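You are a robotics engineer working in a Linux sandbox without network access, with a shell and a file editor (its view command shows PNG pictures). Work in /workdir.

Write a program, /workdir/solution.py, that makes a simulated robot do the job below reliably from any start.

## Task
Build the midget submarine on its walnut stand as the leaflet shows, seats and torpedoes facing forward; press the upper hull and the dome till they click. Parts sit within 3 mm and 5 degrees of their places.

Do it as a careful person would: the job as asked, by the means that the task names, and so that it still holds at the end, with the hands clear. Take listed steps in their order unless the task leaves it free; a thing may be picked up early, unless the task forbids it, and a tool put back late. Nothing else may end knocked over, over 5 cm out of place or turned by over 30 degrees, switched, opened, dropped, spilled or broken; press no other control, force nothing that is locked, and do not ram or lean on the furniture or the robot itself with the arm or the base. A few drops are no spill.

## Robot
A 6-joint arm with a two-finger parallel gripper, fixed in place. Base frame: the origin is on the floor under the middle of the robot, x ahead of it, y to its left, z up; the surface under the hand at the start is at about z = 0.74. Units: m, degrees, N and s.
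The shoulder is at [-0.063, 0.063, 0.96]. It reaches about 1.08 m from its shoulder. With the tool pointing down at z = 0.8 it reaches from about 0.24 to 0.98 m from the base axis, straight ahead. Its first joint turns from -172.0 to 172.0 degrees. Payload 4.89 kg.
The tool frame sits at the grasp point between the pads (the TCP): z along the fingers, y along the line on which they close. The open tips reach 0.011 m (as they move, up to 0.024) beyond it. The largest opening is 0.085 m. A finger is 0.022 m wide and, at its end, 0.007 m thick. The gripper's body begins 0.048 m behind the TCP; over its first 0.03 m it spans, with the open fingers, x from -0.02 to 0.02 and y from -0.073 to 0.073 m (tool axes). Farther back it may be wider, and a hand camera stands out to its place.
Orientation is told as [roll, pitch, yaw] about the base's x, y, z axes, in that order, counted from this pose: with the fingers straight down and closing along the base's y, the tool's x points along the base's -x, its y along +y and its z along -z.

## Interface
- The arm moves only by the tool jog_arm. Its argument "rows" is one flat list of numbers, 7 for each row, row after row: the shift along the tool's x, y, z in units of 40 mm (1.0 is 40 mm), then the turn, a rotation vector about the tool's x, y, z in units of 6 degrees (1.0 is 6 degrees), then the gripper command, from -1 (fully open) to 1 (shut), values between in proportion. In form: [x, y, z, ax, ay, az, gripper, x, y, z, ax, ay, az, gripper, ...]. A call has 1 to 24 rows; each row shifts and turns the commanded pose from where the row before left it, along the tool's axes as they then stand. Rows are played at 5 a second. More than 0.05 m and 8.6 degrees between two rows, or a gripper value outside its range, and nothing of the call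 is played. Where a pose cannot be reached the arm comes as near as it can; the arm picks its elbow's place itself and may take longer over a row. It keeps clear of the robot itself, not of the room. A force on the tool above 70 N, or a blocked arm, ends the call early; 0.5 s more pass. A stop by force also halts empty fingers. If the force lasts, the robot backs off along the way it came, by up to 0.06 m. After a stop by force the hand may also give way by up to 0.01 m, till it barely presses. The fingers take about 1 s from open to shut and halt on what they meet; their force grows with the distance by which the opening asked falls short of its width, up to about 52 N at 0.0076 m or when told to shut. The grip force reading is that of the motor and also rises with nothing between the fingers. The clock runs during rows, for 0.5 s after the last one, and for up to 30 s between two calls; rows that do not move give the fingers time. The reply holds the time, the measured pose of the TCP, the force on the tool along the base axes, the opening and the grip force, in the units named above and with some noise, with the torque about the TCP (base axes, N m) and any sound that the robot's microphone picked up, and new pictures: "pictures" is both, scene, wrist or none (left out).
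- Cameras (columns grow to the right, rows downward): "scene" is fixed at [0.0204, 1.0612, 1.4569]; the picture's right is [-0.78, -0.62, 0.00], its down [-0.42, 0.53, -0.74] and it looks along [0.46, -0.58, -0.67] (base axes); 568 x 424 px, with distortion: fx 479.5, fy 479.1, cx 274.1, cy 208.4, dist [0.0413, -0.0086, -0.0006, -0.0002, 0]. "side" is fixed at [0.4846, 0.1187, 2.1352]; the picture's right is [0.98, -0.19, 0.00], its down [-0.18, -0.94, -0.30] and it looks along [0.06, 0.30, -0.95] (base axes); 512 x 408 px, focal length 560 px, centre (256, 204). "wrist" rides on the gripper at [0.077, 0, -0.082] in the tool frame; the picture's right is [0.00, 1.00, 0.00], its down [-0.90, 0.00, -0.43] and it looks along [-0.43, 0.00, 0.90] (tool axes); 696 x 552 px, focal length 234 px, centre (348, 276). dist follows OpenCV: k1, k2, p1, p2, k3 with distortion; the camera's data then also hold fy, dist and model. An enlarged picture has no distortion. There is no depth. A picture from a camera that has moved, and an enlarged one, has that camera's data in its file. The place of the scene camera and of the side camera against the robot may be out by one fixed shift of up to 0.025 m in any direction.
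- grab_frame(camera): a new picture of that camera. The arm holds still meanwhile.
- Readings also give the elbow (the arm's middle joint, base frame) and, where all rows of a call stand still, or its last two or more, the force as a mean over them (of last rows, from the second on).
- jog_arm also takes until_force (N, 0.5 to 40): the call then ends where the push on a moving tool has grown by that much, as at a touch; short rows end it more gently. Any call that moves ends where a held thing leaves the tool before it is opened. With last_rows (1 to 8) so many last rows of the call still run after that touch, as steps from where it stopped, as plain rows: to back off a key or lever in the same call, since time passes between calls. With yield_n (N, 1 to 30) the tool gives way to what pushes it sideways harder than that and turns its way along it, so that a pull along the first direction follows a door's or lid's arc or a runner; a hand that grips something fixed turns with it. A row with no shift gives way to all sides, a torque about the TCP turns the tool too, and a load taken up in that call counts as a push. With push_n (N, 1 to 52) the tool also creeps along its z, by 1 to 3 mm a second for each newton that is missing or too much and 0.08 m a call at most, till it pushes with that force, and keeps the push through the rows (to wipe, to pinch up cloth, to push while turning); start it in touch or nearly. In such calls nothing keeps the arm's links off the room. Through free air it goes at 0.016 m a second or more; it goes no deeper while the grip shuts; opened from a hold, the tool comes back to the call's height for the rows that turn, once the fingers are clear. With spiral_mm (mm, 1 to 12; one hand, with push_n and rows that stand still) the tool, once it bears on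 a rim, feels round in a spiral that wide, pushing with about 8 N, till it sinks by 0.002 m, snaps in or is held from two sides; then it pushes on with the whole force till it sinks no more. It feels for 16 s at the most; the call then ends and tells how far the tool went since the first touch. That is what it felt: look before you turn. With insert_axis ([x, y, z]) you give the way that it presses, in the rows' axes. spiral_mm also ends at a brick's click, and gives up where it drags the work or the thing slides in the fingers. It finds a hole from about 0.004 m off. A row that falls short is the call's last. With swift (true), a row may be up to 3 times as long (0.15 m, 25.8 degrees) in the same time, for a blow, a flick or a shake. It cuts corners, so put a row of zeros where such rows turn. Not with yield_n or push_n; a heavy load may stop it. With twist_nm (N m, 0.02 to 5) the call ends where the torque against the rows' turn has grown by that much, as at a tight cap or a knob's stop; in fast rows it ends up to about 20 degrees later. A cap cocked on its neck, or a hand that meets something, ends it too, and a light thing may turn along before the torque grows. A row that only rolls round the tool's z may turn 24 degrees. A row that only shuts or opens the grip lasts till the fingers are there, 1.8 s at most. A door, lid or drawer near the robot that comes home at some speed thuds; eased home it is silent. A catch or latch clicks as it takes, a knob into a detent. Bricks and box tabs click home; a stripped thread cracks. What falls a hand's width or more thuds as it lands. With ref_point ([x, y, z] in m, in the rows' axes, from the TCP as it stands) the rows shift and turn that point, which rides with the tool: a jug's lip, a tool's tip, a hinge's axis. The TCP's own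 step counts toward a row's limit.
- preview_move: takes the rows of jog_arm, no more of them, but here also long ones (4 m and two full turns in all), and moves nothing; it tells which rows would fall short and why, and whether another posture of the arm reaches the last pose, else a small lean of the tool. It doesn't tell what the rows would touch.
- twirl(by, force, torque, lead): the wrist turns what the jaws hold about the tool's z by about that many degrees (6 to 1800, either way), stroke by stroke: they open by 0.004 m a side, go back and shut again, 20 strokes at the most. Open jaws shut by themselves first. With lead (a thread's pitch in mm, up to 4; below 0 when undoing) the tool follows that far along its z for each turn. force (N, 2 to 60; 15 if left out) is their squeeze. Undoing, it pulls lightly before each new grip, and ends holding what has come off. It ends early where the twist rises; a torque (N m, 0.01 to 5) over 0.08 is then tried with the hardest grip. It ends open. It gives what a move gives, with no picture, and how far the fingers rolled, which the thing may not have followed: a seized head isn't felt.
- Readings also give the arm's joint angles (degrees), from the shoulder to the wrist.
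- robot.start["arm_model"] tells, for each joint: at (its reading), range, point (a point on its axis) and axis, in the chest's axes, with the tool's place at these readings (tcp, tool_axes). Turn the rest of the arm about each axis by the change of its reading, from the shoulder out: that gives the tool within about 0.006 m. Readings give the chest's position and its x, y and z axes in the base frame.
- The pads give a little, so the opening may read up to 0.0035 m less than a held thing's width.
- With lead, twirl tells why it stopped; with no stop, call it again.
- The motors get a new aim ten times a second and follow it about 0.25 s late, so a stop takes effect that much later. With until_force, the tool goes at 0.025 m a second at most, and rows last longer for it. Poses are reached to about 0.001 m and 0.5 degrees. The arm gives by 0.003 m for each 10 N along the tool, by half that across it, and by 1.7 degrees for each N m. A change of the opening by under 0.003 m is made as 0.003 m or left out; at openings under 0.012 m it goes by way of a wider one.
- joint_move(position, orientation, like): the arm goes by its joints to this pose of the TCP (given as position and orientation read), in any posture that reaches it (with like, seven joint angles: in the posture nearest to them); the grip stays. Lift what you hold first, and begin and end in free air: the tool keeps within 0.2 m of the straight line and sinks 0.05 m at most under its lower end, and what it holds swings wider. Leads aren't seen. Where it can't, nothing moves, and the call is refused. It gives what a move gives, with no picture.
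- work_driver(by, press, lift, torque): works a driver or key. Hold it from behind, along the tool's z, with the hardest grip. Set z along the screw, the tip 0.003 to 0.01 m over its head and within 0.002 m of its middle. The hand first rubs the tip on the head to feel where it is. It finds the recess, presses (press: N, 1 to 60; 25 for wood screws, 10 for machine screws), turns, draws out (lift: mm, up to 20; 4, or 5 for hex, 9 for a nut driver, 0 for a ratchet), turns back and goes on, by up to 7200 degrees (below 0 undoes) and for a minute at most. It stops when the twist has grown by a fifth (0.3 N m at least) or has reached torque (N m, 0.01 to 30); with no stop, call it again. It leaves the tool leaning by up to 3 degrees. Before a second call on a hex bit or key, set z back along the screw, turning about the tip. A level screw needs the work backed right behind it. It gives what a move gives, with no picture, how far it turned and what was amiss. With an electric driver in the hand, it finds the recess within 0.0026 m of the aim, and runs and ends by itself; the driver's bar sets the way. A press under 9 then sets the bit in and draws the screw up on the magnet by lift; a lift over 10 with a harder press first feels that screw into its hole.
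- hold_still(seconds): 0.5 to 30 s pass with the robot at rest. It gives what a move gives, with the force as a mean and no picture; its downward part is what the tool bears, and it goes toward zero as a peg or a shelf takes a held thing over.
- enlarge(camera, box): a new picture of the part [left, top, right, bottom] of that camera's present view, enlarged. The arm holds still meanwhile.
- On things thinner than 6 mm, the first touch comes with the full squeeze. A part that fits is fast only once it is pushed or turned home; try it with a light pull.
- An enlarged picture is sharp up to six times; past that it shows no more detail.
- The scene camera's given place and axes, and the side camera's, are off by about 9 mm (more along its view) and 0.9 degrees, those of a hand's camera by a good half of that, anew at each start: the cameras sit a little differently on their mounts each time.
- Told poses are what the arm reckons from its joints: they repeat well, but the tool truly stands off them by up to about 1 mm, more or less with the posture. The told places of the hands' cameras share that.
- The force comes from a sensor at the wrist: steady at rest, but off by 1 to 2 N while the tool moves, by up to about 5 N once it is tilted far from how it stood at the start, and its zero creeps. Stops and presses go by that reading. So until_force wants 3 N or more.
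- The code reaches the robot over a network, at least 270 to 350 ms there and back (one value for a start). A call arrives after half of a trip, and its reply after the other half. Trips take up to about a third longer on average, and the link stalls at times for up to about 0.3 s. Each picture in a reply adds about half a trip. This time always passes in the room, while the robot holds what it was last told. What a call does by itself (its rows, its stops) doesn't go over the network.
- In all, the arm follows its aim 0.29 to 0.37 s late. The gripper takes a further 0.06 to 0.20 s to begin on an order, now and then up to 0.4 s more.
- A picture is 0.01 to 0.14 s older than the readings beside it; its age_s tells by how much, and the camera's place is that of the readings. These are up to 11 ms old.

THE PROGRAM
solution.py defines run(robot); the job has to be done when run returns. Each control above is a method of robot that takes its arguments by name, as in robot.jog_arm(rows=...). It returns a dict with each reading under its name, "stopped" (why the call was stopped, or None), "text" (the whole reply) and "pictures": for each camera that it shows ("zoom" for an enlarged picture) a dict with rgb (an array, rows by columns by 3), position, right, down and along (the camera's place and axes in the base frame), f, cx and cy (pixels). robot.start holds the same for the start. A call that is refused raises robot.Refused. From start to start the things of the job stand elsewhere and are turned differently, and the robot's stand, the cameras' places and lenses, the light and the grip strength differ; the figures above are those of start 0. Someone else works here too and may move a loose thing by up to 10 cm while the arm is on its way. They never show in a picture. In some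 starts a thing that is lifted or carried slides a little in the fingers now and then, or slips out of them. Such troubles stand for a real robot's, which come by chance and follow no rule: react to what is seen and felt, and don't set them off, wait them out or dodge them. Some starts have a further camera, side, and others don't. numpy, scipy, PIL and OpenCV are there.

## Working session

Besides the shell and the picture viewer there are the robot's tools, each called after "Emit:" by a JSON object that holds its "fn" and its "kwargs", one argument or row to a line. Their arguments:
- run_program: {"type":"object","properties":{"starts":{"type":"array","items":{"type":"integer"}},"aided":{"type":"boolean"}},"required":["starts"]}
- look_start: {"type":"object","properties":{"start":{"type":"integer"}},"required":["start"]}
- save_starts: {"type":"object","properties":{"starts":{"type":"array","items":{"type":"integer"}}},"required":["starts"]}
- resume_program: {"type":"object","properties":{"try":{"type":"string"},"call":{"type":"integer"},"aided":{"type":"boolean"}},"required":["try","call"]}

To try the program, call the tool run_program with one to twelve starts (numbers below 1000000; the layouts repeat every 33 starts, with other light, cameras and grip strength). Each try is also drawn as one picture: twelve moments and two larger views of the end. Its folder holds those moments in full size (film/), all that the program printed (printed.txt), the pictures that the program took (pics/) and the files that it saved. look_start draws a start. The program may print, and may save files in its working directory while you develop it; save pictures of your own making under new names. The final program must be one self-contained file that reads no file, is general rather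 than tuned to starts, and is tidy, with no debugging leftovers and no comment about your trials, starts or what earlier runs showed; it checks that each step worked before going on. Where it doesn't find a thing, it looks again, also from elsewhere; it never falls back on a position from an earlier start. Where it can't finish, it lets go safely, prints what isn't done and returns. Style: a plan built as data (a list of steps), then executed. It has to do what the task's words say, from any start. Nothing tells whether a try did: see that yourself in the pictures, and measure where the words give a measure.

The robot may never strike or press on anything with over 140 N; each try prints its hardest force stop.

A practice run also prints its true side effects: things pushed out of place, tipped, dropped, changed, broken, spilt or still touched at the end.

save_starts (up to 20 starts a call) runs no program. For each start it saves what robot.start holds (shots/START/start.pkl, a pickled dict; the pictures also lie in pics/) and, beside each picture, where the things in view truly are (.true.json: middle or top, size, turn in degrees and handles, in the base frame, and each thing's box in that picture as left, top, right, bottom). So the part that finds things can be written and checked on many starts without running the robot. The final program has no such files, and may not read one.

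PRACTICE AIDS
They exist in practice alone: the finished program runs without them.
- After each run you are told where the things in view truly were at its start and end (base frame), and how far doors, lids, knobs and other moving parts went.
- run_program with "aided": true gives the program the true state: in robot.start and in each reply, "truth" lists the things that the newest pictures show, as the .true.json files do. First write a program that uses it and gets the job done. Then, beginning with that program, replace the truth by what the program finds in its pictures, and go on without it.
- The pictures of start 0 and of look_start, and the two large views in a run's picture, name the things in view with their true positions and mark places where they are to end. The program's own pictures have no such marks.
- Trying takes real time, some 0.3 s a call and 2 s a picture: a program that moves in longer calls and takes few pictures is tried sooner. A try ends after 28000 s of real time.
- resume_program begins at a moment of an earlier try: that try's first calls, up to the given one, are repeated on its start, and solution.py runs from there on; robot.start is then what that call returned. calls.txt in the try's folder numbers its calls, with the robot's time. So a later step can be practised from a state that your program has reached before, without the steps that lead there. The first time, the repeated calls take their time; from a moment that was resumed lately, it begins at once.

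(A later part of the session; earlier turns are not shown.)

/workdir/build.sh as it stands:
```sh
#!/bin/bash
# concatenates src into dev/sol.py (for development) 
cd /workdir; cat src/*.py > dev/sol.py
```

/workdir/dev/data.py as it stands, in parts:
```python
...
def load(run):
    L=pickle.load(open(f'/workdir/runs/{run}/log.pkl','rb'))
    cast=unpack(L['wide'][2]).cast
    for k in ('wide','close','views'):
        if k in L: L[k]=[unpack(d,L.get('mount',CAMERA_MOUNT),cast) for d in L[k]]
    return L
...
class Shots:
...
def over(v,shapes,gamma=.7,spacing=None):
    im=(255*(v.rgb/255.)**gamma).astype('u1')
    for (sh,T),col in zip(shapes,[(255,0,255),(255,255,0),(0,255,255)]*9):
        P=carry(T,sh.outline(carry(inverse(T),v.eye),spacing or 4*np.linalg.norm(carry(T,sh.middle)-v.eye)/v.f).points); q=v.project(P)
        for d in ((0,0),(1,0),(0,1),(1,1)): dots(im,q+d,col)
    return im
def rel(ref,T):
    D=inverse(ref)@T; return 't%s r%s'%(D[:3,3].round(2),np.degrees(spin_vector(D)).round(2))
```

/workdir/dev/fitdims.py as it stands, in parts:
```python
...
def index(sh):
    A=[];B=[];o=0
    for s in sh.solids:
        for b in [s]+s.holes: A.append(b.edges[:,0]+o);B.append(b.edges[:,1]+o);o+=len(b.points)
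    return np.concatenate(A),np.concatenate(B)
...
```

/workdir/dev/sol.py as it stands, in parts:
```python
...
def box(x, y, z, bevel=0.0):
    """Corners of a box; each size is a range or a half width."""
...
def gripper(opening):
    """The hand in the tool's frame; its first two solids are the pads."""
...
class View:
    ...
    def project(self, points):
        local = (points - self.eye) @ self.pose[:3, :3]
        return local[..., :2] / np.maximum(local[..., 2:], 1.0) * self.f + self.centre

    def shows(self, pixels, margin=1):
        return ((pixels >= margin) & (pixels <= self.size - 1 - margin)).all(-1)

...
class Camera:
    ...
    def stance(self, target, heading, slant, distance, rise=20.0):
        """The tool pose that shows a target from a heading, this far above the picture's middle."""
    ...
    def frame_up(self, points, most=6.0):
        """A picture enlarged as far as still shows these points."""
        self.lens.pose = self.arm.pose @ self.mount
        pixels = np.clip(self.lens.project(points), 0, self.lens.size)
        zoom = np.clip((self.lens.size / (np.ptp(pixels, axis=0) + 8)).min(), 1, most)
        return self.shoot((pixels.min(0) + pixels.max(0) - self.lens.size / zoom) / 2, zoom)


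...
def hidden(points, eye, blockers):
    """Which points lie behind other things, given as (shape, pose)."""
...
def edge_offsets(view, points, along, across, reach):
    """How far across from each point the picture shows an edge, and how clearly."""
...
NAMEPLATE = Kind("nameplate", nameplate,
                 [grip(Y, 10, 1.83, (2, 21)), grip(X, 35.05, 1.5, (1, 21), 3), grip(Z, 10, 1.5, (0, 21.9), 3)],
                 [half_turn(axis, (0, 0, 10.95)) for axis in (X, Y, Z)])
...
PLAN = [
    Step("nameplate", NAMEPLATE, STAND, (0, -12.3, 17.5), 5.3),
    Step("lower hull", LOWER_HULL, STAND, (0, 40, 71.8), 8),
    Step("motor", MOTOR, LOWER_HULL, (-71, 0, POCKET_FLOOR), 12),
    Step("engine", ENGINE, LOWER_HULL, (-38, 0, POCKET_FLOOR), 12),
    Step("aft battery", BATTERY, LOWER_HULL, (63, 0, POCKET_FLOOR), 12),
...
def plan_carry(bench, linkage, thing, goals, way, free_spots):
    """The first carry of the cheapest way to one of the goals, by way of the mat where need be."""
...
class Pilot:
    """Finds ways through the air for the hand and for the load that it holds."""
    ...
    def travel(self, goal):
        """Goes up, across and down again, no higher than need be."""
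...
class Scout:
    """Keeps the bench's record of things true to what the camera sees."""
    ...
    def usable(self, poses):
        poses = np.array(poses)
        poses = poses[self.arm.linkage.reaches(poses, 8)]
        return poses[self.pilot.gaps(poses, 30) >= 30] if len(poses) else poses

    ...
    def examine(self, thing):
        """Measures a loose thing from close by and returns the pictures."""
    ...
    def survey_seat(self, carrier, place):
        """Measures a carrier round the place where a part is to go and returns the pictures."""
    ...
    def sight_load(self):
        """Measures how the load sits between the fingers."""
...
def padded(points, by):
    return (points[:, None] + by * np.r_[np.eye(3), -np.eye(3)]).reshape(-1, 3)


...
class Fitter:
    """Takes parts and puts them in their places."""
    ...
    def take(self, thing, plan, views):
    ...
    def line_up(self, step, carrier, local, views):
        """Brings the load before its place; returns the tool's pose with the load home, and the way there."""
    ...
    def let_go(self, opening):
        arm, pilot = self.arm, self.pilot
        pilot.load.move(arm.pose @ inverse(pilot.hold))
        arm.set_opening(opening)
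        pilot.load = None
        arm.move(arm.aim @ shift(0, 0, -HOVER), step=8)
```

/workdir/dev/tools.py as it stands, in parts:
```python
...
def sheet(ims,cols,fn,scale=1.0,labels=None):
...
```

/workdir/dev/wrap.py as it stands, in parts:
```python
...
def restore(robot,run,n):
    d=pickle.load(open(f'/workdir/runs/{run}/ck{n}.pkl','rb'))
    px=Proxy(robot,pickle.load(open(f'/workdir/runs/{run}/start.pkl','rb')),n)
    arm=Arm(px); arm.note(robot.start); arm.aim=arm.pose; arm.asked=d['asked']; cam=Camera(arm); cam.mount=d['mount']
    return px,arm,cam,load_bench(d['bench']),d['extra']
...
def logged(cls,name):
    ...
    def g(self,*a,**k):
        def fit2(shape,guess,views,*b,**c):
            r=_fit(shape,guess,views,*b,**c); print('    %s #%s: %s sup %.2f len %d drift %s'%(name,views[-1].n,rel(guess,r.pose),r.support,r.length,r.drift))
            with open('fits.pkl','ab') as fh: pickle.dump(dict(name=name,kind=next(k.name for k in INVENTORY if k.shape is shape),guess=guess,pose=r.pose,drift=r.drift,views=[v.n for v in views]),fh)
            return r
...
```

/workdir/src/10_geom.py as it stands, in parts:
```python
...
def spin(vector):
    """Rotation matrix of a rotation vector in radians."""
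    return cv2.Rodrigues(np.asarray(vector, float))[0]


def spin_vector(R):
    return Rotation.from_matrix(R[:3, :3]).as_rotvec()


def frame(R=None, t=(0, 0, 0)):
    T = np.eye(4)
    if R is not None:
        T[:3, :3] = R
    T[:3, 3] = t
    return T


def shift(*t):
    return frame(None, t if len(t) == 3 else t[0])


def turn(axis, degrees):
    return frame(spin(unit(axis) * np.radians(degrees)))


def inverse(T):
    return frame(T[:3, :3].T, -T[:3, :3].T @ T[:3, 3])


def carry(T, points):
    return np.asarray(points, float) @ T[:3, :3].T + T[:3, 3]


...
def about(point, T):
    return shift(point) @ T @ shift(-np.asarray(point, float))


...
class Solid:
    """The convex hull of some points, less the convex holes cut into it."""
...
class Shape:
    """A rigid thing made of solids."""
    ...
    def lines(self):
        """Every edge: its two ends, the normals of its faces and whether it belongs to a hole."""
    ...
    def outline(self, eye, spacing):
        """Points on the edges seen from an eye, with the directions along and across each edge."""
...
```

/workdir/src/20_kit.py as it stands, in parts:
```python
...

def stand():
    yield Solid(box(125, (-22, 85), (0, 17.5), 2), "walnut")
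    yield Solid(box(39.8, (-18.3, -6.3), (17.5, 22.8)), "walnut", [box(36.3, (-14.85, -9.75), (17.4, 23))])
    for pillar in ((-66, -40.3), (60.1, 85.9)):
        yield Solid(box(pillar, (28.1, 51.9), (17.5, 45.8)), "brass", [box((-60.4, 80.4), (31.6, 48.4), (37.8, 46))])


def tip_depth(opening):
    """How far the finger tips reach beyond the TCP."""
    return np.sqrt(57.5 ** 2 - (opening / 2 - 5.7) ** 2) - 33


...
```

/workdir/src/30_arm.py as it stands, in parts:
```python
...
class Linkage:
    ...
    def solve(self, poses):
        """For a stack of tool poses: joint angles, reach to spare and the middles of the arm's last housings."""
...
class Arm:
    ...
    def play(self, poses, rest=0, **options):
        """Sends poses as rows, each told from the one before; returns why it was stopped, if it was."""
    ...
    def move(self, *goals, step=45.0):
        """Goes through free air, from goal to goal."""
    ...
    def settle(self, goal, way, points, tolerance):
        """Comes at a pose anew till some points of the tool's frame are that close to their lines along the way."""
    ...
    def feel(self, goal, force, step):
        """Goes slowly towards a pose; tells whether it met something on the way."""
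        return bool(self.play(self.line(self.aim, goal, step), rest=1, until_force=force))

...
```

View /tmp/a.png

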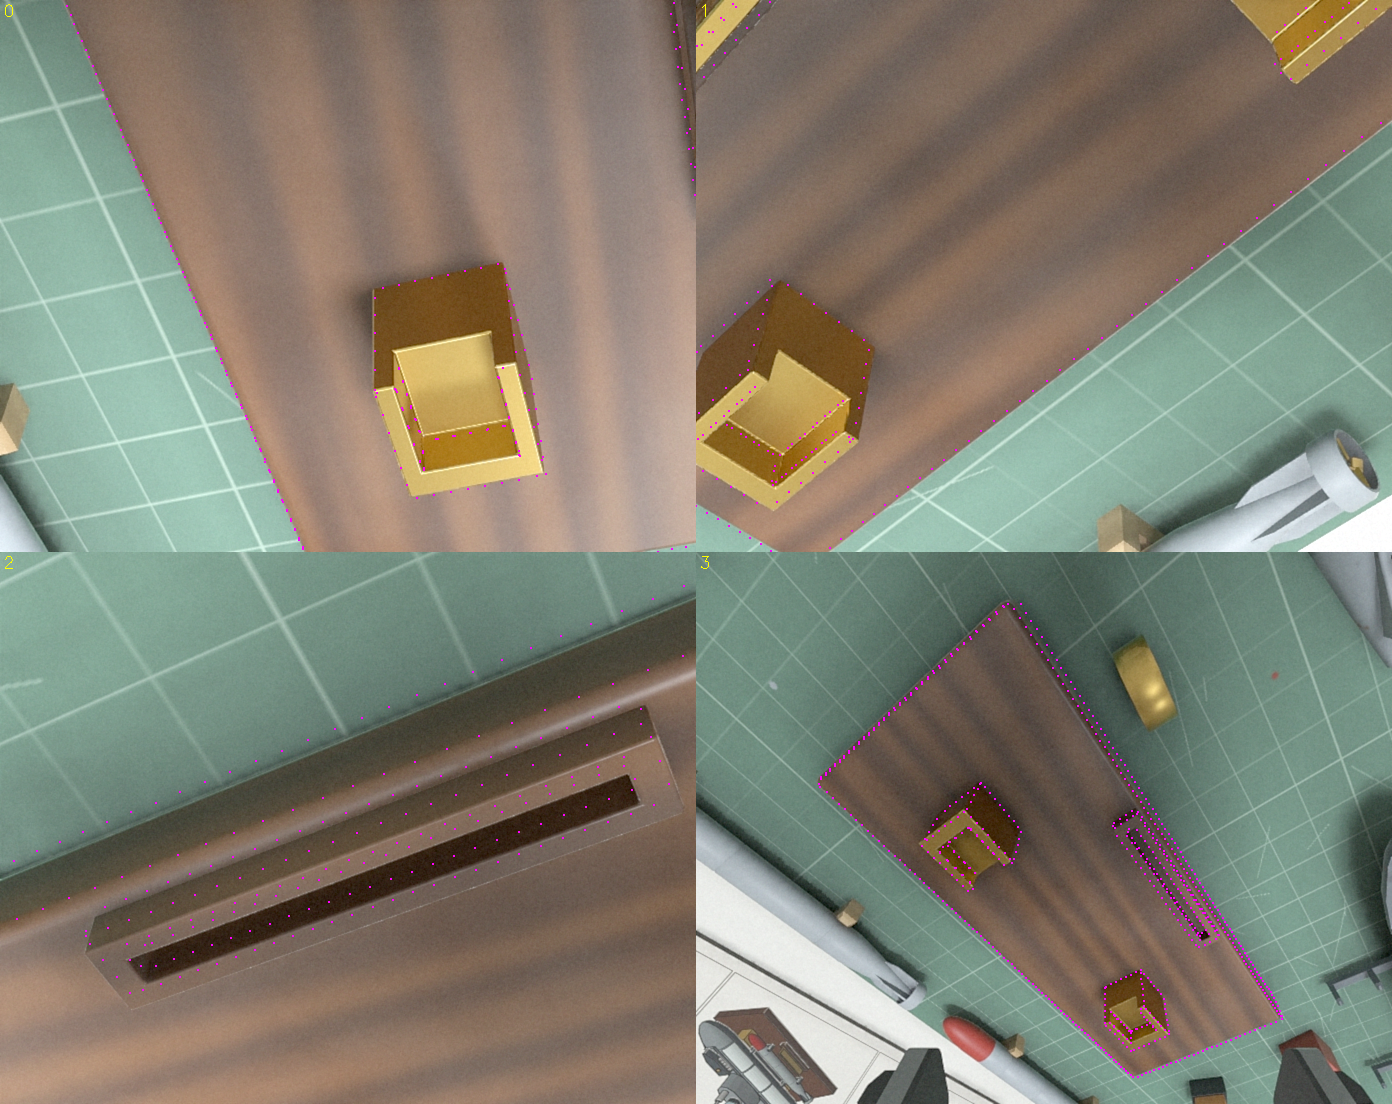

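```bash
cd /workdir; cat > dev/dims.py <<'E'
"""fit model dimensions: groups = [(pose, views, blockers)]"""
from data import *
def allpts(solids): return np.concatenate([b.points for s in solids for b in [s]+s.holes])
def fitdims(builder,p0,groups,fixed=(),reaches=(2.5,1.5,1,.6,.5),poseslack=(3,3,3,3,3,3),sig=1.5,drift=.3,quiet=False):
    names=[n for n in p0 if n not in fixed]; p=dict(p0); poses=[g[0] for g in groups]; nv=sum(len(g[1]) for g in groups); dr=np.zeros((nv,3)); N=len(names); G=len(groups)
    for reach in reaches:
        sh=Shape(builder(**p)); P=allpts(sh.solids); dP=np.array([(allpts(list(builder(**{**p,n:p[n]+.01})))-P)/.01 for n in names]).reshape(N,-1,3)
        a,b=sh.lines[:2]; ia,ib=[np.array([np.linalg.norm(P-q,axis=1).argmin() for q in e]) for e in (a,b)]
        rows=[]; vi=0
        for gi,(_,views,bl) in enumerate(groups):
            T=poses[gi]; mid=carry(T,sh.middle)
            for v in views:
                o=sh.outline(carry(inverse(T),v.eye),np.clip(sh.radius/60,.5,1.5)); W=carry(T,o.points); seen=v.shows(v.project(W),4)
                seen[seen]=~hidden(W[seen],v.eye,[(gripper(round(v.opening)),v.tool),*bl]); q,al,ac=[x[seen] for x in o]; W=W[seen]
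                if len(q)>5:
                    s=np.clip(np.einsum('plk,lk->pl',q[:,None]-a,b-a)/np.sum((b-a)**2,1),0,1); k=np.linalg.norm(a+s[...,None]*(b-a)-q[:,None],axis=2).argmin(1); s=s[np.arange(len(q)),k]
                    J=np.zeros((len(q),N+6*G+3*nv)); J[:,:N]=np.einsum('npk,pk->pn',dP[:,ia[k]]*(1-s)[:,None]+dP[:,ib[k]]*s[:,None],ac)
                    al,ac=al@T[:3,:3].T,ac@T[:3,:3].T; J[:,N+6*gi:N+6*gi+6]=np.c_[ac,np.cross(W-mid,ac)]; J[:,N+6*G+3*vi:N+6*G+3*vi+3]=-ac
                    gr=np.linalg.norm(W-v.eye,axis=1)/v.f; rows.append((J,*edge_offsets(v,W-dr[vi],al,ac,max(reach,1.5*gr.min())),gr))
                vi+=1
        J,off,cl,gr=map(np.concatenate,zip(*rows))
        sl=np.r_[[sig]*N,np.tile(np.r_[poseslack[:3],np.radians(poseslack[3:])],G),[drift]*(3*nv)]; H=np.diag(20/sl**2)
        gone=np.r_[[p[n]-p0[n] for n in names],np.concatenate([np.r_[carry(T,sh.middle)-carry(g[0],sh.middle),spin_vector(T@inverse(g[0]))] for T,g in zip(poses,groups)]),dr.ravel()]
        x=np.zeros(len(gone)); tol=np.maximum(.35*reach,.6*gr)
        for _ in range(8):
            w=cl/(1+((off-J@x)/tol)**2)**2/(.02+gr**2); A=(J.T*w)@J+H; x=np.linalg.solve(A,(J.T*w)@off-H@gone)
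        for i,n in enumerate(names): p[n]+=x[i]
        for gi in range(G): d=x[N+6*gi:N+6*gi+6]; poses[gi]=shift(d[:3])@about(carry(poses[gi],sh.middle),frame(spin(d[3:])))@poses[gi]
        dr+=x[N+6*G:].reshape(-1,3)
    sd=np.sqrt(np.diag(np.linalg.inv(A))*20)
    print(builder.__name__,' '.join('%s=%.2f(%.2f)'%(n,p[n],sd[i]) for i,n in enumerate(names)),'sup %.2f'%np.mean(np.exp(-((off-J@x)/np.maximum(.35,gr))**2)*np.minimum(2*cl,1)),'drift rms',dr.std(0).round(2))
    return p,poses,dr,Shape(builder(**p))
E
cat > dev/d_stand.py <<'E'
import sys; sys.path.insert(0,'/workdir/dev')
from dims import *
S=Shots('014'); S9=Shots('009'); ck=pickle.load(open('runs/009_start9/ck129.pkl','rb')); mat=ck['bench']['mat']
def st(hx,y0,y1,h,bev,bx,by,bw,bh,sx,sw,sd,p0,p1,p2,p3,pw,ph,k0,k1,kw,kz,py):
    yield Solid(box(hx,(y0,y1),(0,h),bev),"walnut")
    yield Solid(box(bx,(by-bw,by+bw),(h,bh)),"walnut",[box(sx,(by-sw,by+sw),(sd,bh+.2))])
    for pillar in ((p0,p1),(p2,p3)):
        yield Solid(box(pillar,(py-pw,py+pw),(h,ph)),"brass",[box((k0,k1),(py-kw,py+kw),(kz,ph+.2))])
p0=dict(hx=125,y0=-20,y1=85,h=18,bev=2,bx=40,by=-11,bw=6,bh=23,sx=36.3,sw=2.5,sd=17.4,p0=-66,p1=-40.3,p2=60.1,p3=85.9,pw=11.9,ph=46,k0=-60.4,k1=80.4,kw=8.4,kz=38,py=40)
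T=mat@shift(0,0,-.4)
plate=[(NAMEPLATE.shape,mat@shift(0,-11,18))]
p,poses,dr,sh=fitdims(st,p0,[(T,[S9[47],S9[49]]+[S[n] for n in (131,132,134,135)],[])][:1]+[(T,[S[n] for n in (157,160,162,163,165,166)],plate)],fixed=('py',),poseslack=(1,1,.3,.1,.1,.2))
for P in poses: print(rel(mat,P))
print(dr)
sheet([over(v,[(sh,shift(-dr[k])@poses[g])],spacing=2) for v,k,g in ((S[131],2,0),(S[134],4,0))],2,'/tmp/a.png',1)
E
python3 dev/d_stand.py
```

```text
st hx=125.78(0.22) y0=-20.62(0.19) y1=85.08(0.22) h=17.50(0.30) bev=2.23(0.46) bx=40.07(0.23) by=-12.27(0.15) bw=5.98(0.07) bh=24.90(0.26) sx=35.82(0.33) sw=2.39(0.07) sd=17.51(1.42) p0=-65.95(0.41) p1=-40.35(0.31) p2=60.17(0.39) p3=85.72(0.51) pw=11.93(0.12) ph=45.58(0.34) k0=-60.01(0.38) k1=79.92(0.51) kw=8.62(0.11) kz=37.38(0.40) sup 0.59 drift rms [0.1  0.15 0.08]
t[-0.    0.74 -0.2 ] r[ 0.01 -0.01 -0.03]
t[ 0.02  0.36 -0.43] r[-0.01 -0.02  0.07]
[[-0.01  0.08  0.07]
 [-0.09 -0.15 -0.08]
 [-0.04 -0.1  -0.03]
 [-0.03 -0.02 -0.02]
 [ 0.07  0.06 -0.07]
 [ 0.05  0.08 -0.08]
 [-0.1  -0.05 -0.01]
 [ 0.04  0.1   0.02]
 [ 0.11  0.22  0.14]
 [ 0.18  0.17  0.09]
 [-0.15 -0.27 -0.1 ]
 [-0.1  -0.21 -0.1 ]]
```

View /tmp/a.png

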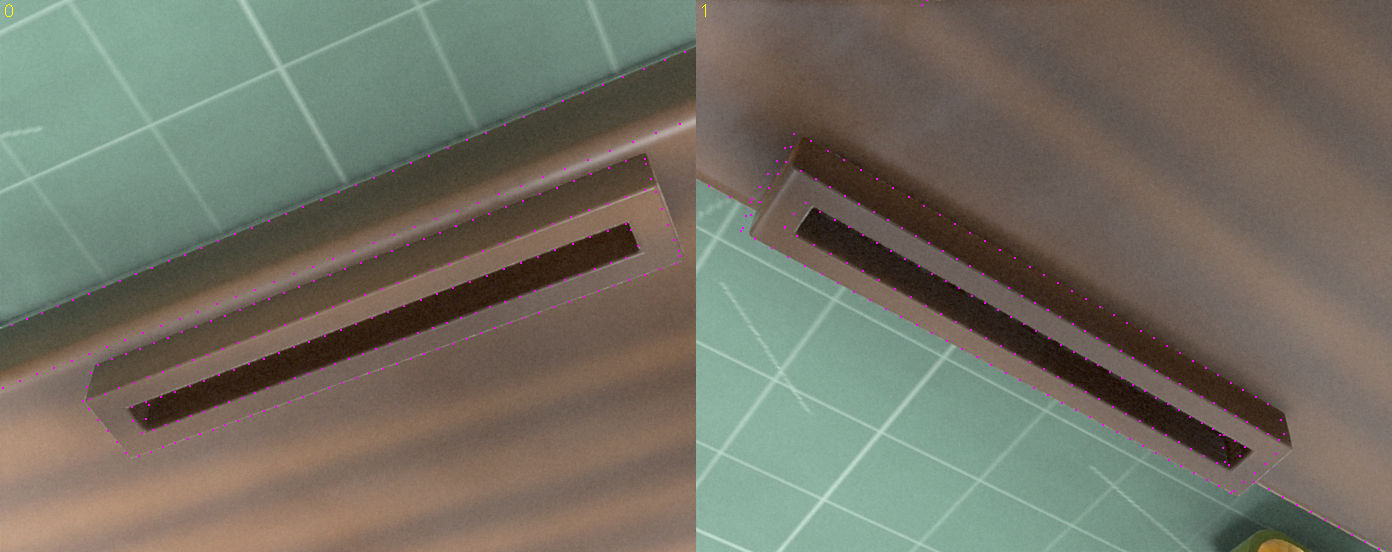

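```bash
cd /workdir; python3 - <<'E'
p='src/20_kit.py'; s=open(p).read()
old=s[s.index('def stand():'):s.index('def tip_depth')]
new='''def stand():
    yield Solid(box(125.8, (-20.6, 85.1), (0, 17.8), 2.2), "walnut")
    yield Solid(box(39.8, (-18.2, -6.2), (17.8, 25)), "walnut", [box(35.7, (-14.6, -9.8), (17.7, 25.2))])
    for pillar in ((-66, -40.3), (60.2, 85.9)):
        yield Solid(box(pillar, (28.1, 51.9), (17.8, 45.8)), "brass", [box((-60.2, 80.2), (31.4, 48.6), (37.7, 46))])


'''
s=s.replace(old,new); open(p,'w').write(s)
E
./build.sh; cat > solution.py <<'E'
import sys; sys.path.insert(0,'/workdir/dev')
from wrap import *
def run(robot):
    robot,arm,cam,bench,_=restore(robot,'009_start9',129); pilot=Pilot(arm,bench); scout=Scout(cam,pilot); F=Fitter(scout)
    M=bench.mat
    for heading,slant in ((45,50),(100,40),(160,35),(-140,20),(-70,35),(-10,45),(45,10)):
        P=scout.usable([cam.stance(carry(M,(0,20,25)),heading,sl,d,5) for sl in range(slant,0,-5) for d in (170,220)])
        pilot.travel(P[0])
        for c,r in (((-53,40,35),25),((73,40,35),25),((0,-12,22),45),((0,30,10),135),((150,-65,12),42)): cam.frame_up(padded(carry(M,[c]),r))
    print('views to',robot.n)
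    for step in PLAN[1:2]:
        thing=next(t for t in bench.things if t.kind is step.kind and not t.mounted); car=next(t for t in bench.things if t.kind is step.carrier)
        car.pose=M@shift(0,.5,-.3)
        cv=scout.survey_seat(car,step.place); views=scout.examine(thing)
        goal=car.pose@shift(step.place); goals=[goal]
        plan=plan_carry(bench,arm.linkage,thing,goals,car.pose[:3,:3]@step.way,lambda:[])
        local=inverse(car.pose)@plan.goal
        F.take(thing,plan,views)
        scout.sight_load()
        tool,way=F.line_up(step,car,local,cv); print('  lined',rel(tool@inverse(pilot.hold),arm.pose@inverse(pilot.hold)),'stand',rel(M,car.pose))
        robot.verbose=True
        for off in ((0,0),(1,0),(-1,0),(0,1),(0,-1),(2,1.5)):
            t2=M@shift(*off,0)@inverse(M)@tool
            arm.move(shift(0,0,18)@t2); arm.settle(shift(0,0,18)@t2,way,np.zeros((1,3)),.3)
            robot.verbose=False
            arm.feel(shift(way*4)@t2,6,1.5); print('  in',off,rel(tool@inverse(pilot.hold),arm.pose@inverse(pilot.hold)),arm.force)
        robot.verbose=True
        arm.play([],3,push_n=12,spiral_mm=4); print(arm.reply['text']); print('  in',rel(tool@inverse(pilot.hold),arm.pose@inverse(pilot.hold)),arm.force)
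        arm.play([shift(0,0,1)@arm.aim],3)
        scout.sight_load()
        F.let_go(plan.release); thing.mounted=True; car.riders.append(thing)
        robot.verbose=False
        for heading,slant in ((45,70),(100,60),(-10,60)):
            P=scout.usable([cam.stance(carry(M,(10,40,50)),heading,sl,d,20) for sl in range(slant,0,-5) for d in (220,270)])
            pilot.travel(P[0])
            for c,r in (((-53,40,45),25),((73,40,45),25),((0,30,50),150)): cam.frame_up(padded(carry(M,[c]),r))
E
```

```text
(no output)
```

Emit:
{"fn": "resume_program", "kwargs": {
  "try": "009_start9",
  "call": 129
}}

```text
start 9: the program crashed; ended at 280 s after 18 calls; force stops 0; side effects: none; picture: runs/015_start9/film.png
truly, at the start (base frame, m): lower hull middle [0.376, 0.564, 0.77], turned -45.0 degrees; blue electric motor middle [0.4, 0.676, 0.764], turned -134.0 degrees; green diesel engine middle [0.479, 0.726, 0.764], turned 146.0 degrees; cream bulkhead middle [0.518, 0.793, 0.766], turned -45.0 degrees; crew seat middle [0.5, 0.678, 0.764], turned 112.0 degrees; red battery bank middle [0.449, 0.62, 0.762], turned 144.0 degrees; cream bulkhead middle [0.468, 0.843, 0.766], turned -45.0 degrees; crew seat middle [0.458, 0.783, 0.764], turned -176.0 degrees; red battery bank middle [0.371, 0.795, 0.762], turned 43.0 degrees; conning tower middle [0.827, 0.239, 0.769], turned -141.0 degrees; silver periscope middle [0.85, 0.355, 0.785], turned -45.0 degrees; black air mast middle [0.791, 0.436, 0.772], turned 35.0 degrees; bow casing middle [0.696, 0.346, 0.756], turned -47.0 degrees; tail fin middle [0.752, 0.293, 0.767], turned 44.0 degrees; ring propeller middle [0.613, 0.421, 0.764], turned 41.0 degrees; red-nosed torpedo middle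 [0.619, 0.692, 0.765], turned -45.0 degrees
truly, at the end (base frame, m): lower hull middle [0.376, 0.564, 0.77], turned -45.0 degrees; blue electric motor middle [0.4, 0.676, 0.764], turned -134.0 degrees; green diesel engine middle [0.479, 0.726, 0.764], turned 146.0 degrees; cream bulkhead middle [0.518, 0.793, 0.766], turned -45.0 degrees; crew seat middle [0.5, 0.678, 0.764], turned 112.0 degrees; red battery bank middle [0.449, 0.62, 0.762], turned 144.0 degrees; cream bulkhead middle [0.468, 0.843, 0.766], turned -45.0 degrees; crew seat middle [0.458, 0.783, 0.764], turned -176.0 degrees; red battery bank middle [0.371, 0.795, 0.762], turned 43.0 degrees; conning tower middle [0.827, 0.239, 0.769], turned -141.0 degrees; silver periscope middle [0.85, 0.355, 0.785], turned -45.0 degrees; black air mast middle [0.791, 0.436, 0.772], turned 35.0 degrees; bow casing middle [0.696, 0.346, 0.756], turned -47.0 degrees; tail fin middle [0.752, 0.293, 0.767], turned 44.0 degrees; ring propeller middle [0.613, 0.421, 0.764], turned 41.0 degrees; red-nosed torpedo middle [0.619, 0.692, 0.765], turned -45.0 degrees
Traceback (most recent call last):
  File "solution.py", line 8, in run
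    pilot.travel(P[0])
                 ~^^^
IndexError: index 0 is out of bounds for axis 0 with size 0
```

```bash
cd /workdir; sed -i 's/(-140,20)/(-115,25)/; s/        pilot.travel(P\[0\])/        if len(P): pilot.travel(P[0])/' solution.py
```

```text
(no output)
```

Emit:
{"fn": "resume_program", "kwargs": {
  "try": "009_start9",
  "call": 129
}}

```text
start 9: the program ran to its end; ended at 442 s after 108 calls; force stops 0; side effects: none; picture: runs/016_start9/film.png
truly, at the start (base frame, m): lower hull middle [0.376, 0.564, 0.77], turned -45.0 degrees; blue electric motor middle [0.4, 0.676, 0.764], turned -134.0 degrees; green diesel engine middle [0.479, 0.726, 0.764], turned 146.0 degrees; cream bulkhead middle [0.518, 0.793, 0.766], turned -45.0 degrees; crew seat middle [0.5, 0.678, 0.764], turned 112.0 degrees; red battery bank middle [0.449, 0.62, 0.762], turned 144.0 degrees; cream bulkhead middle [0.468, 0.843, 0.766], turned -45.0 degrees; crew seat middle [0.458, 0.783, 0.764], turned -176.0 degrees; red battery bank middle [0.371, 0.795, 0.762], turned 43.0 degrees; conning tower middle [0.827, 0.239, 0.769], turned -141.0 degrees; silver periscope middle [0.85, 0.355, 0.785], turned -45.0 degrees; black air mast middle [0.791, 0.436, 0.772], turned 35.0 degrees; bow casing middle [0.696, 0.346, 0.756], turned -47.0 degrees; tail fin middle [0.752, 0.293, 0.767], turned 44.0 degrees; ring propeller middle [0.613, 0.421, 0.764], turned 41.0 degrees; red-nosed torpedo middle [0.619, 0.692, 0.765], turned -45.0 degrees
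truly, at the end (base frame, m): lower hull middle [0.606, 0.539, 0.807], turned -49.0 degrees; blue electric motor middle [0.4, 0.676, 0.764], turned -134.0 degrees; green diesel engine middle [0.479, 0.726, 0.764], turned 146.0 degrees; cream bulkhead middle [0.518, 0.793, 0.766], turned -45.0 degrees; crew seat middle [0.5, 0.678, 0.764], turned 112.0 degrees; red battery bank middle [0.449, 0.62, 0.762], turned 144.0 degrees; cream bulkhead middle [0.468, 0.843, 0.766], turned -45.0 degrees; crew seat middle [0.457, 0.783, 0.764], turned -176.0 degrees; red battery bank middle [0.371, 0.796, 0.762], turned 43.0 degrees; conning tower middle [0.827, 0.239, 0.769], turned -141.0 degrees; silver periscope middle [0.85, 0.355, 0.785], turned -45.0 degrees; black air mast middle [0.791, 0.436, 0.772], turned 35.0 degrees; bow casing middle [0.696, 0.346, 0.756], turned -47.0 degrees; tail fin middle [0.752, 0.293, 0.767], turned 44.0 degrees; ring propeller middle [0.613, 0.421, 0.764], turned 41.0 degrees; red-nosed torpedo middle [0.619, 0.692, 0.765], turned -45.0 degrees
he commanded pose now lies on the row's line, as far along as the tool got []
  in (-1, 0) t[-0.37 -0.4   7.11] r[0.12 0.21 0.17] [ 0.2 -0.2 -1.2]
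   #213 jog_arm t=388.1 {'until_force': 6} 16 [628.  528.4 839. ] [0.7, 0.3, 135.1] F [0.5, 0.2, 0.8] M [0.07, 0.13, -0.03] op 0.0477 42.5 | stopped in row 12: the force on the tool changed by as much as was asked; the commanded pose now lies on the row's line, as far along as the tool got []
  in (0, 1) t[-0.02  0.4   7.11] r[0.12 0.21 0.07] [0.5 0.2 0.8]
   #216 jog_arm t=394.5 {'until_force': 6} 16 [628.  526.6 837.4] [0.4, 0.4, 135.0] F [2.6, 0.4, -1.0] M [-0.08, -0.1, 0.1] op 0.0477 42.6 | stopped in row 13: the force on the tool changed by as much as was asked; the commanded pose now lies on the row's line, as far along as the tool got []
  in (0, -1) t[ 1.25 -0.78  5.46] r[ 0.42  0.11 -0.03] [ 2.6  0.4 -1. ]
   #220 jog_arm t=402.4 {'until_force': 6} 16 [629.9 527.5 839.3] [0.7, 1.1, 135.2] F [-0.6, 0.3, 0.5] M [-0.1, -0.08, 0.01] op 0.0477 42.7 | stopped in row 11: the force on the tool changed by as much as was asked; the commanded pose now lies on the row's line, as far along as the tool got []
  in (2, 1.5) t[2.1  1.09 7.24] r[ 0.12 -0.59  0.16] [-0.6  0.3  0.5]
   #221 jog_arm t=417.1 {'push_n': 12, 'spiral_mm': 4} 3 [619.3 524.6 830.2] [1.3, 0.8, 130.9] F [0.0, -1.2, 5.2] M [-0.18, -0.08, -0.01] op 0.0477 42.4 | None []
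time_s: 417.1
position: [0.6193, 0.5246, 0.8302]
orientation: [1.3, 0.8, 130.9]
wrist_force: [0.0, -1.2, 5.2]
mean force: [-0.51, 0.38, 6.15]
moment: [-0.18, -0.08, -0.01]
opening: 0.0477
finger_force: 42.4
joint angles: [33.4, 47.0, 0.0, 69.7, 115.5, 91.0, -97.5]
elbow: [0.316, 0.1771, 1.25]
joints allow a turn about the tool's z of: [270.0, -70.0]
the tool went since the first touch: [-0.0098, -0.0025, -0.0032]
chest position: [0.0, -0.0001, 0.9598]
chest axes: [[1.0, 0.0, 0.0001], [0.0, 1.0, 0.0001], [-0.0001, -0.0001, 1.0]]
  in t[-3.53 -7.58 -1.84] r[-0.54 -0.22 -4.13] [ 0.  -1.2  5.2]
   #222 jog_arm t=418.8 {} 4 [619.3 524.6 830.2] [1.3, 0.8, 130.9] F [1.2, -1.3, 3.7] M [-0.17, -0.09, 0.01] op 0.0477 42.9 | None []
    sight_load #223: t[-0.17  0.03 -0.02] r[0.01 0.22 0.13] sup 0.55 len 2114 drift [-0.02 -0.06 -0.09]
   #224 jog_arm t=421.7 {} 2 [619.3 524.6 830.1] [1.3, 0.8, 130.9] F [0.3, 0.3, -0.7] M [-0.03, 0.07, 0.01] op 0.0544 0.0 | None []
   #225 jog_arm t=423.6 {} 5 [619.2 526.  859.8] [1.3, 0.8, 130.9] F [-0.5, 0.8, 0.0] M [-0.13, -0.02, 0.0] op 0.0544 0.0 | None []
```

```bash
cd /workdir; grep -v "^   #" runs/016_start9/printed.txt | head -16| cut -c1-200; python3 - <<'E'
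import sys; sys.path.insert(0,'/workdir/dev')
from data import *
S=Shots('016'); ns=sorted(S.meta); print(ns)
sheet([over(S[n],[]) for n in ns[-9:-3]],3,'/tmp/a.png',.7,ns[-9:-3])
E
```

```text
views to 172
    survey_seat #178: t[ 0.32 -0.85  0.96] r[-0.9  -0.41  0.03] sup 0.59 len 1291 drift [-0.28 -0.03  0.01]
    sight #184: t[ 0.03 -0.21  0.15] r[-0.05 -0.02  0.01] sup 0.70 len 2626 drift [ 0.2   0.22 -0.15]
    sight #184: t[ 0.01 -0.01  0.02] r[-0. -0.  0.] sup 0.68 len 2359 drift [ 0.    0.04 -0.08]
    sight_load #188: t[-0.17 -0.13  0.03] r[ 0.02 -0.2  -0.11] sup 0.67 len 2110 drift [ 0.32  0.3  -0.21]
    sight_load #190: t[ 0.07 -0.01  0.  ] r[0.01 0.02 0.  ] sup 0.64 len 2103 drift [ 0.01  0.03 -0.16]
    sight #191: t[-0.12  0.02 -0.11] r[ 0.12 -0.32 -0.04] sup 0.65 len 625 drift [ 0.21  0.15 -0.15]
    sight #191: t[-0.01 -0.02  0.03] r[-0. -0.  0.] sup 0.78 len 808 drift [ 0.08  0.02 -0.12]
  lined t[-0.1   0.3  17.94] r[-0.09 -0.18 -0.33] stand t[ 0.11 -0.68  0.85] r[-0.79 -0.74 -0.01]
  in (0, 0) t[ 0.82 -0.38  2.13] r[ 0.12 -0.09  0.07] [0.6 0.1 0.7]
  in (1, 0) t[1.1  0.37 1.72] r[-0.08  0.31  0.08] [0.3 0.7 0.2]
  in (-1, 0) t[-0.37 -0.4   7.11] r[0.12 0.21 0.17] [ 0.2 -0.2 -1.2]
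  in (0, 1) t[-0.02  0.4   7.11] r[0.12 0.21 0.07] [0.5 0.2 0.8]
  in (0, -1) t[ 1.25 -0.78  5.46] r[ 0.42  0.11 -0.03] [ 2.6  0.4 -1. ]
  in (2, 1.5) t[2.1  1.09 7.24] r[ 0.12 -0.59  0.16] [-0.6  0.3  0.5]
time_s: 417.1
[131, 132, 133, 134, 135, 137, 138, 139, 140, 141, 143, 144, 145, 146, 147, 150, 151, 152, 153, 154, 156, 157, 158, 159, 160, 162, 163, 164, 165, 166, 168, 169, 170, 171, 172, 174, 175, 177, 178, 180, 182, 184, 188, 190, 191, 223, 227, 228, 229, 231, 232, 233, 235, 236, 237]
```

View /tmp/a.png

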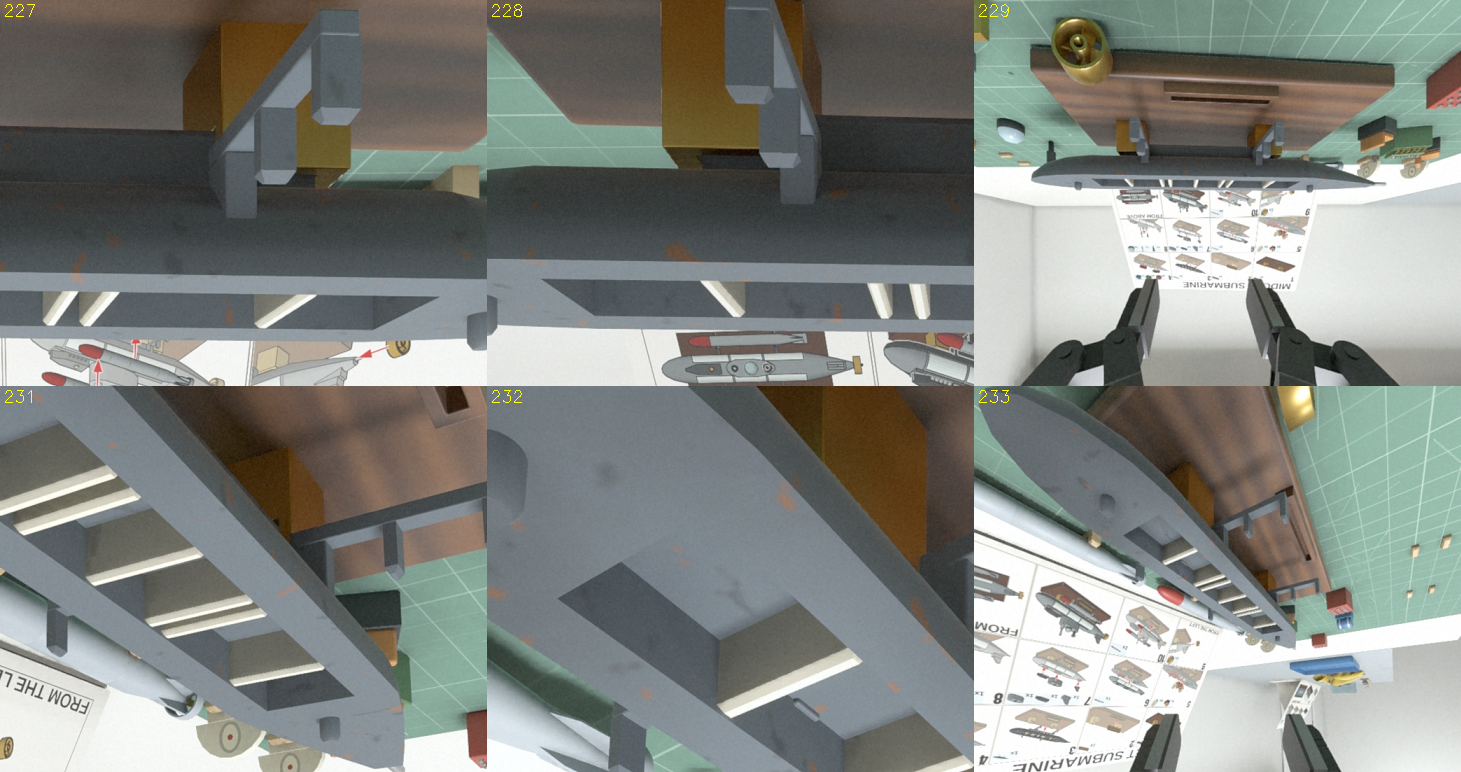

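```bash
cd /workdir
cat > dev/d_stand.py <<'E'
import sys; sys.path.insert(0,'/workdir/dev')
from dims import *
S=Shots('016'); ck=pickle.load(open('runs/009_start9/ck129.pkl','rb')); mat=ck['bench']['mat']
def st(x0,x1,y0,y1,h,bev,b0,b1,by,bw,bh,s0,s1,sw,p0,p1,p2,p3,pw,ph,k0,k1,kw,kz,py):
    yield Solid(box((x0,x1),(y0,y1),(0,h),bev),"walnut")
    yield Solid(box((b0,b1),(by-bw,by+bw),(h,bh)),"walnut",[box((s0,s1),(by-sw,by+sw),(h-.1,bh+.2))])
    for pillar in ((p0,p1),(p2,p3)):
        yield Solid(box(pillar,(py-pw,py+pw),(h,ph)),"brass",[box((k0,k1),(py-kw,py+kw),(kz,ph+.2))])
p0=dict(x0=-125.5,x1=125.5,y0=-20.5,y1=85,h=18,bev=2,b0=-40,b1=40,by=-12,bw=6,bh=25,s0=-35.7,s1=35.7,sw=2.4,p0=-66,p1=-40,p2=60,p3=86,pw=12,ph=46,k0=-60.4,k1=80.4,kw=8.5,kz=38,py=40)
T=mat@shift(0,.5,-.4); V=[S[n] for n in sorted(S.meta) if n<179]
bl=[(KINDS[n].shape,P) for n,P,_,_ in ck['bench']['things'] if n!='stand']
p,poses,dr,sh=fitdims(st,p0,[(T,V,bl)],fixed=('py',),poseslack=(1,1,.5,.01,.01,.2),sig=.7,reaches=(1.5,1,.6,.5))
print(rel(mat,poses[0]))
def pl(hx,t,z0,z1): yield Solid(box(hx,t,(z0,z1)),'brass')
P=[q for n,q,_,_ in ck['bench']['things'] if n=='nameplate'][0]; S4=Shots('014')
rests=[(Shape([Solid(box(13,(y-2,y+2),(-2,5)),'wood') for y in (-4.3,4.3)]),P)]
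p,ps,_,_=fitdims(pl,dict(hx=35,t=1.8,z0=0,z1=21.9),[(P,[S[n] for n in (135,141,147,154,160,166,172)]+[S4[n] for n in (137,139,141)],rests)],fixed=('z1',),reaches=(2.5,1.5,1,.6)); print(rel(mat,ps[0]))
V=[S[n] for n in sorted(S.meta) if n>225]
H=shift(611.3,533.7,821)@turn(Z,-49)
lev=(10,10,10,.01,.01,30)
r=fit(LOWER_HULL.shape,H,V,reaches=(4,3,2,1.2,.7)); print('hull',r.support,rel(mat,r.pose))
s=fit(sh,r.pose@shift(0,-40,-71.5),V,[(LOWER_HULL.shape,r.pose)],reaches=(3,2,1.2,.7)); print('stand',s.support,rel(mat,s.pose),'hull in stand',rel(s.pose,r.pose))
sheet([over(v,[(LOWER_HULL.shape,r.pose),(sh,s.pose)],spacing=1.5) for v in V[:2]],2,'/tmp/a.png',1)
E
python3 dev/d_stand.py
```

```text
st x0=-125.22(0.30) x1=124.93(0.27) y0=-20.43(0.12) y1=84.53(0.16) h=18.13(0.26) bev=2.34(0.32) b0=-40.08(0.29) b1=40.06(0.28) by=-13.11(0.09) bw=5.94(0.05) bh=25.57(0.25) s0=-35.73(0.35) s1=35.65(0.34) sw=2.45(0.05) p0=-66.10(0.24) p1=-40.44(0.23) p2=60.37(0.24) p3=86.33(0.25) pw=11.94(0.05) ph=45.96(0.24) k0=-60.56(0.24) k1=80.71(0.24) kw=8.41(0.06) kz=37.41(0.26) sup 0.58 drift rms [0.15 0.16 0.1 ]
t[-0.18  0.83 -0.83] r[-0.  0.  0.]
pl hx=35.08(0.17) t=2.15(0.05) z0=-0.21(0.22) sup 0.49 drift rms [0.16 0.15 0.1 ]
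t[151.2  -63.76   0.77] r[0.12 0.03 0.11]
hull 0.7544254900493478 t[-5.29 33.3  70.33] r[ 0.01  0.09 -3.9 ]
stand 0.6540687944949611 t[-7.75 -5.98 -0.94] r[-0.08  0.06 -3.89] hull in stand t[-0.28 39.24 71.33] r[ 0.09  0.03 -0.  ]
```

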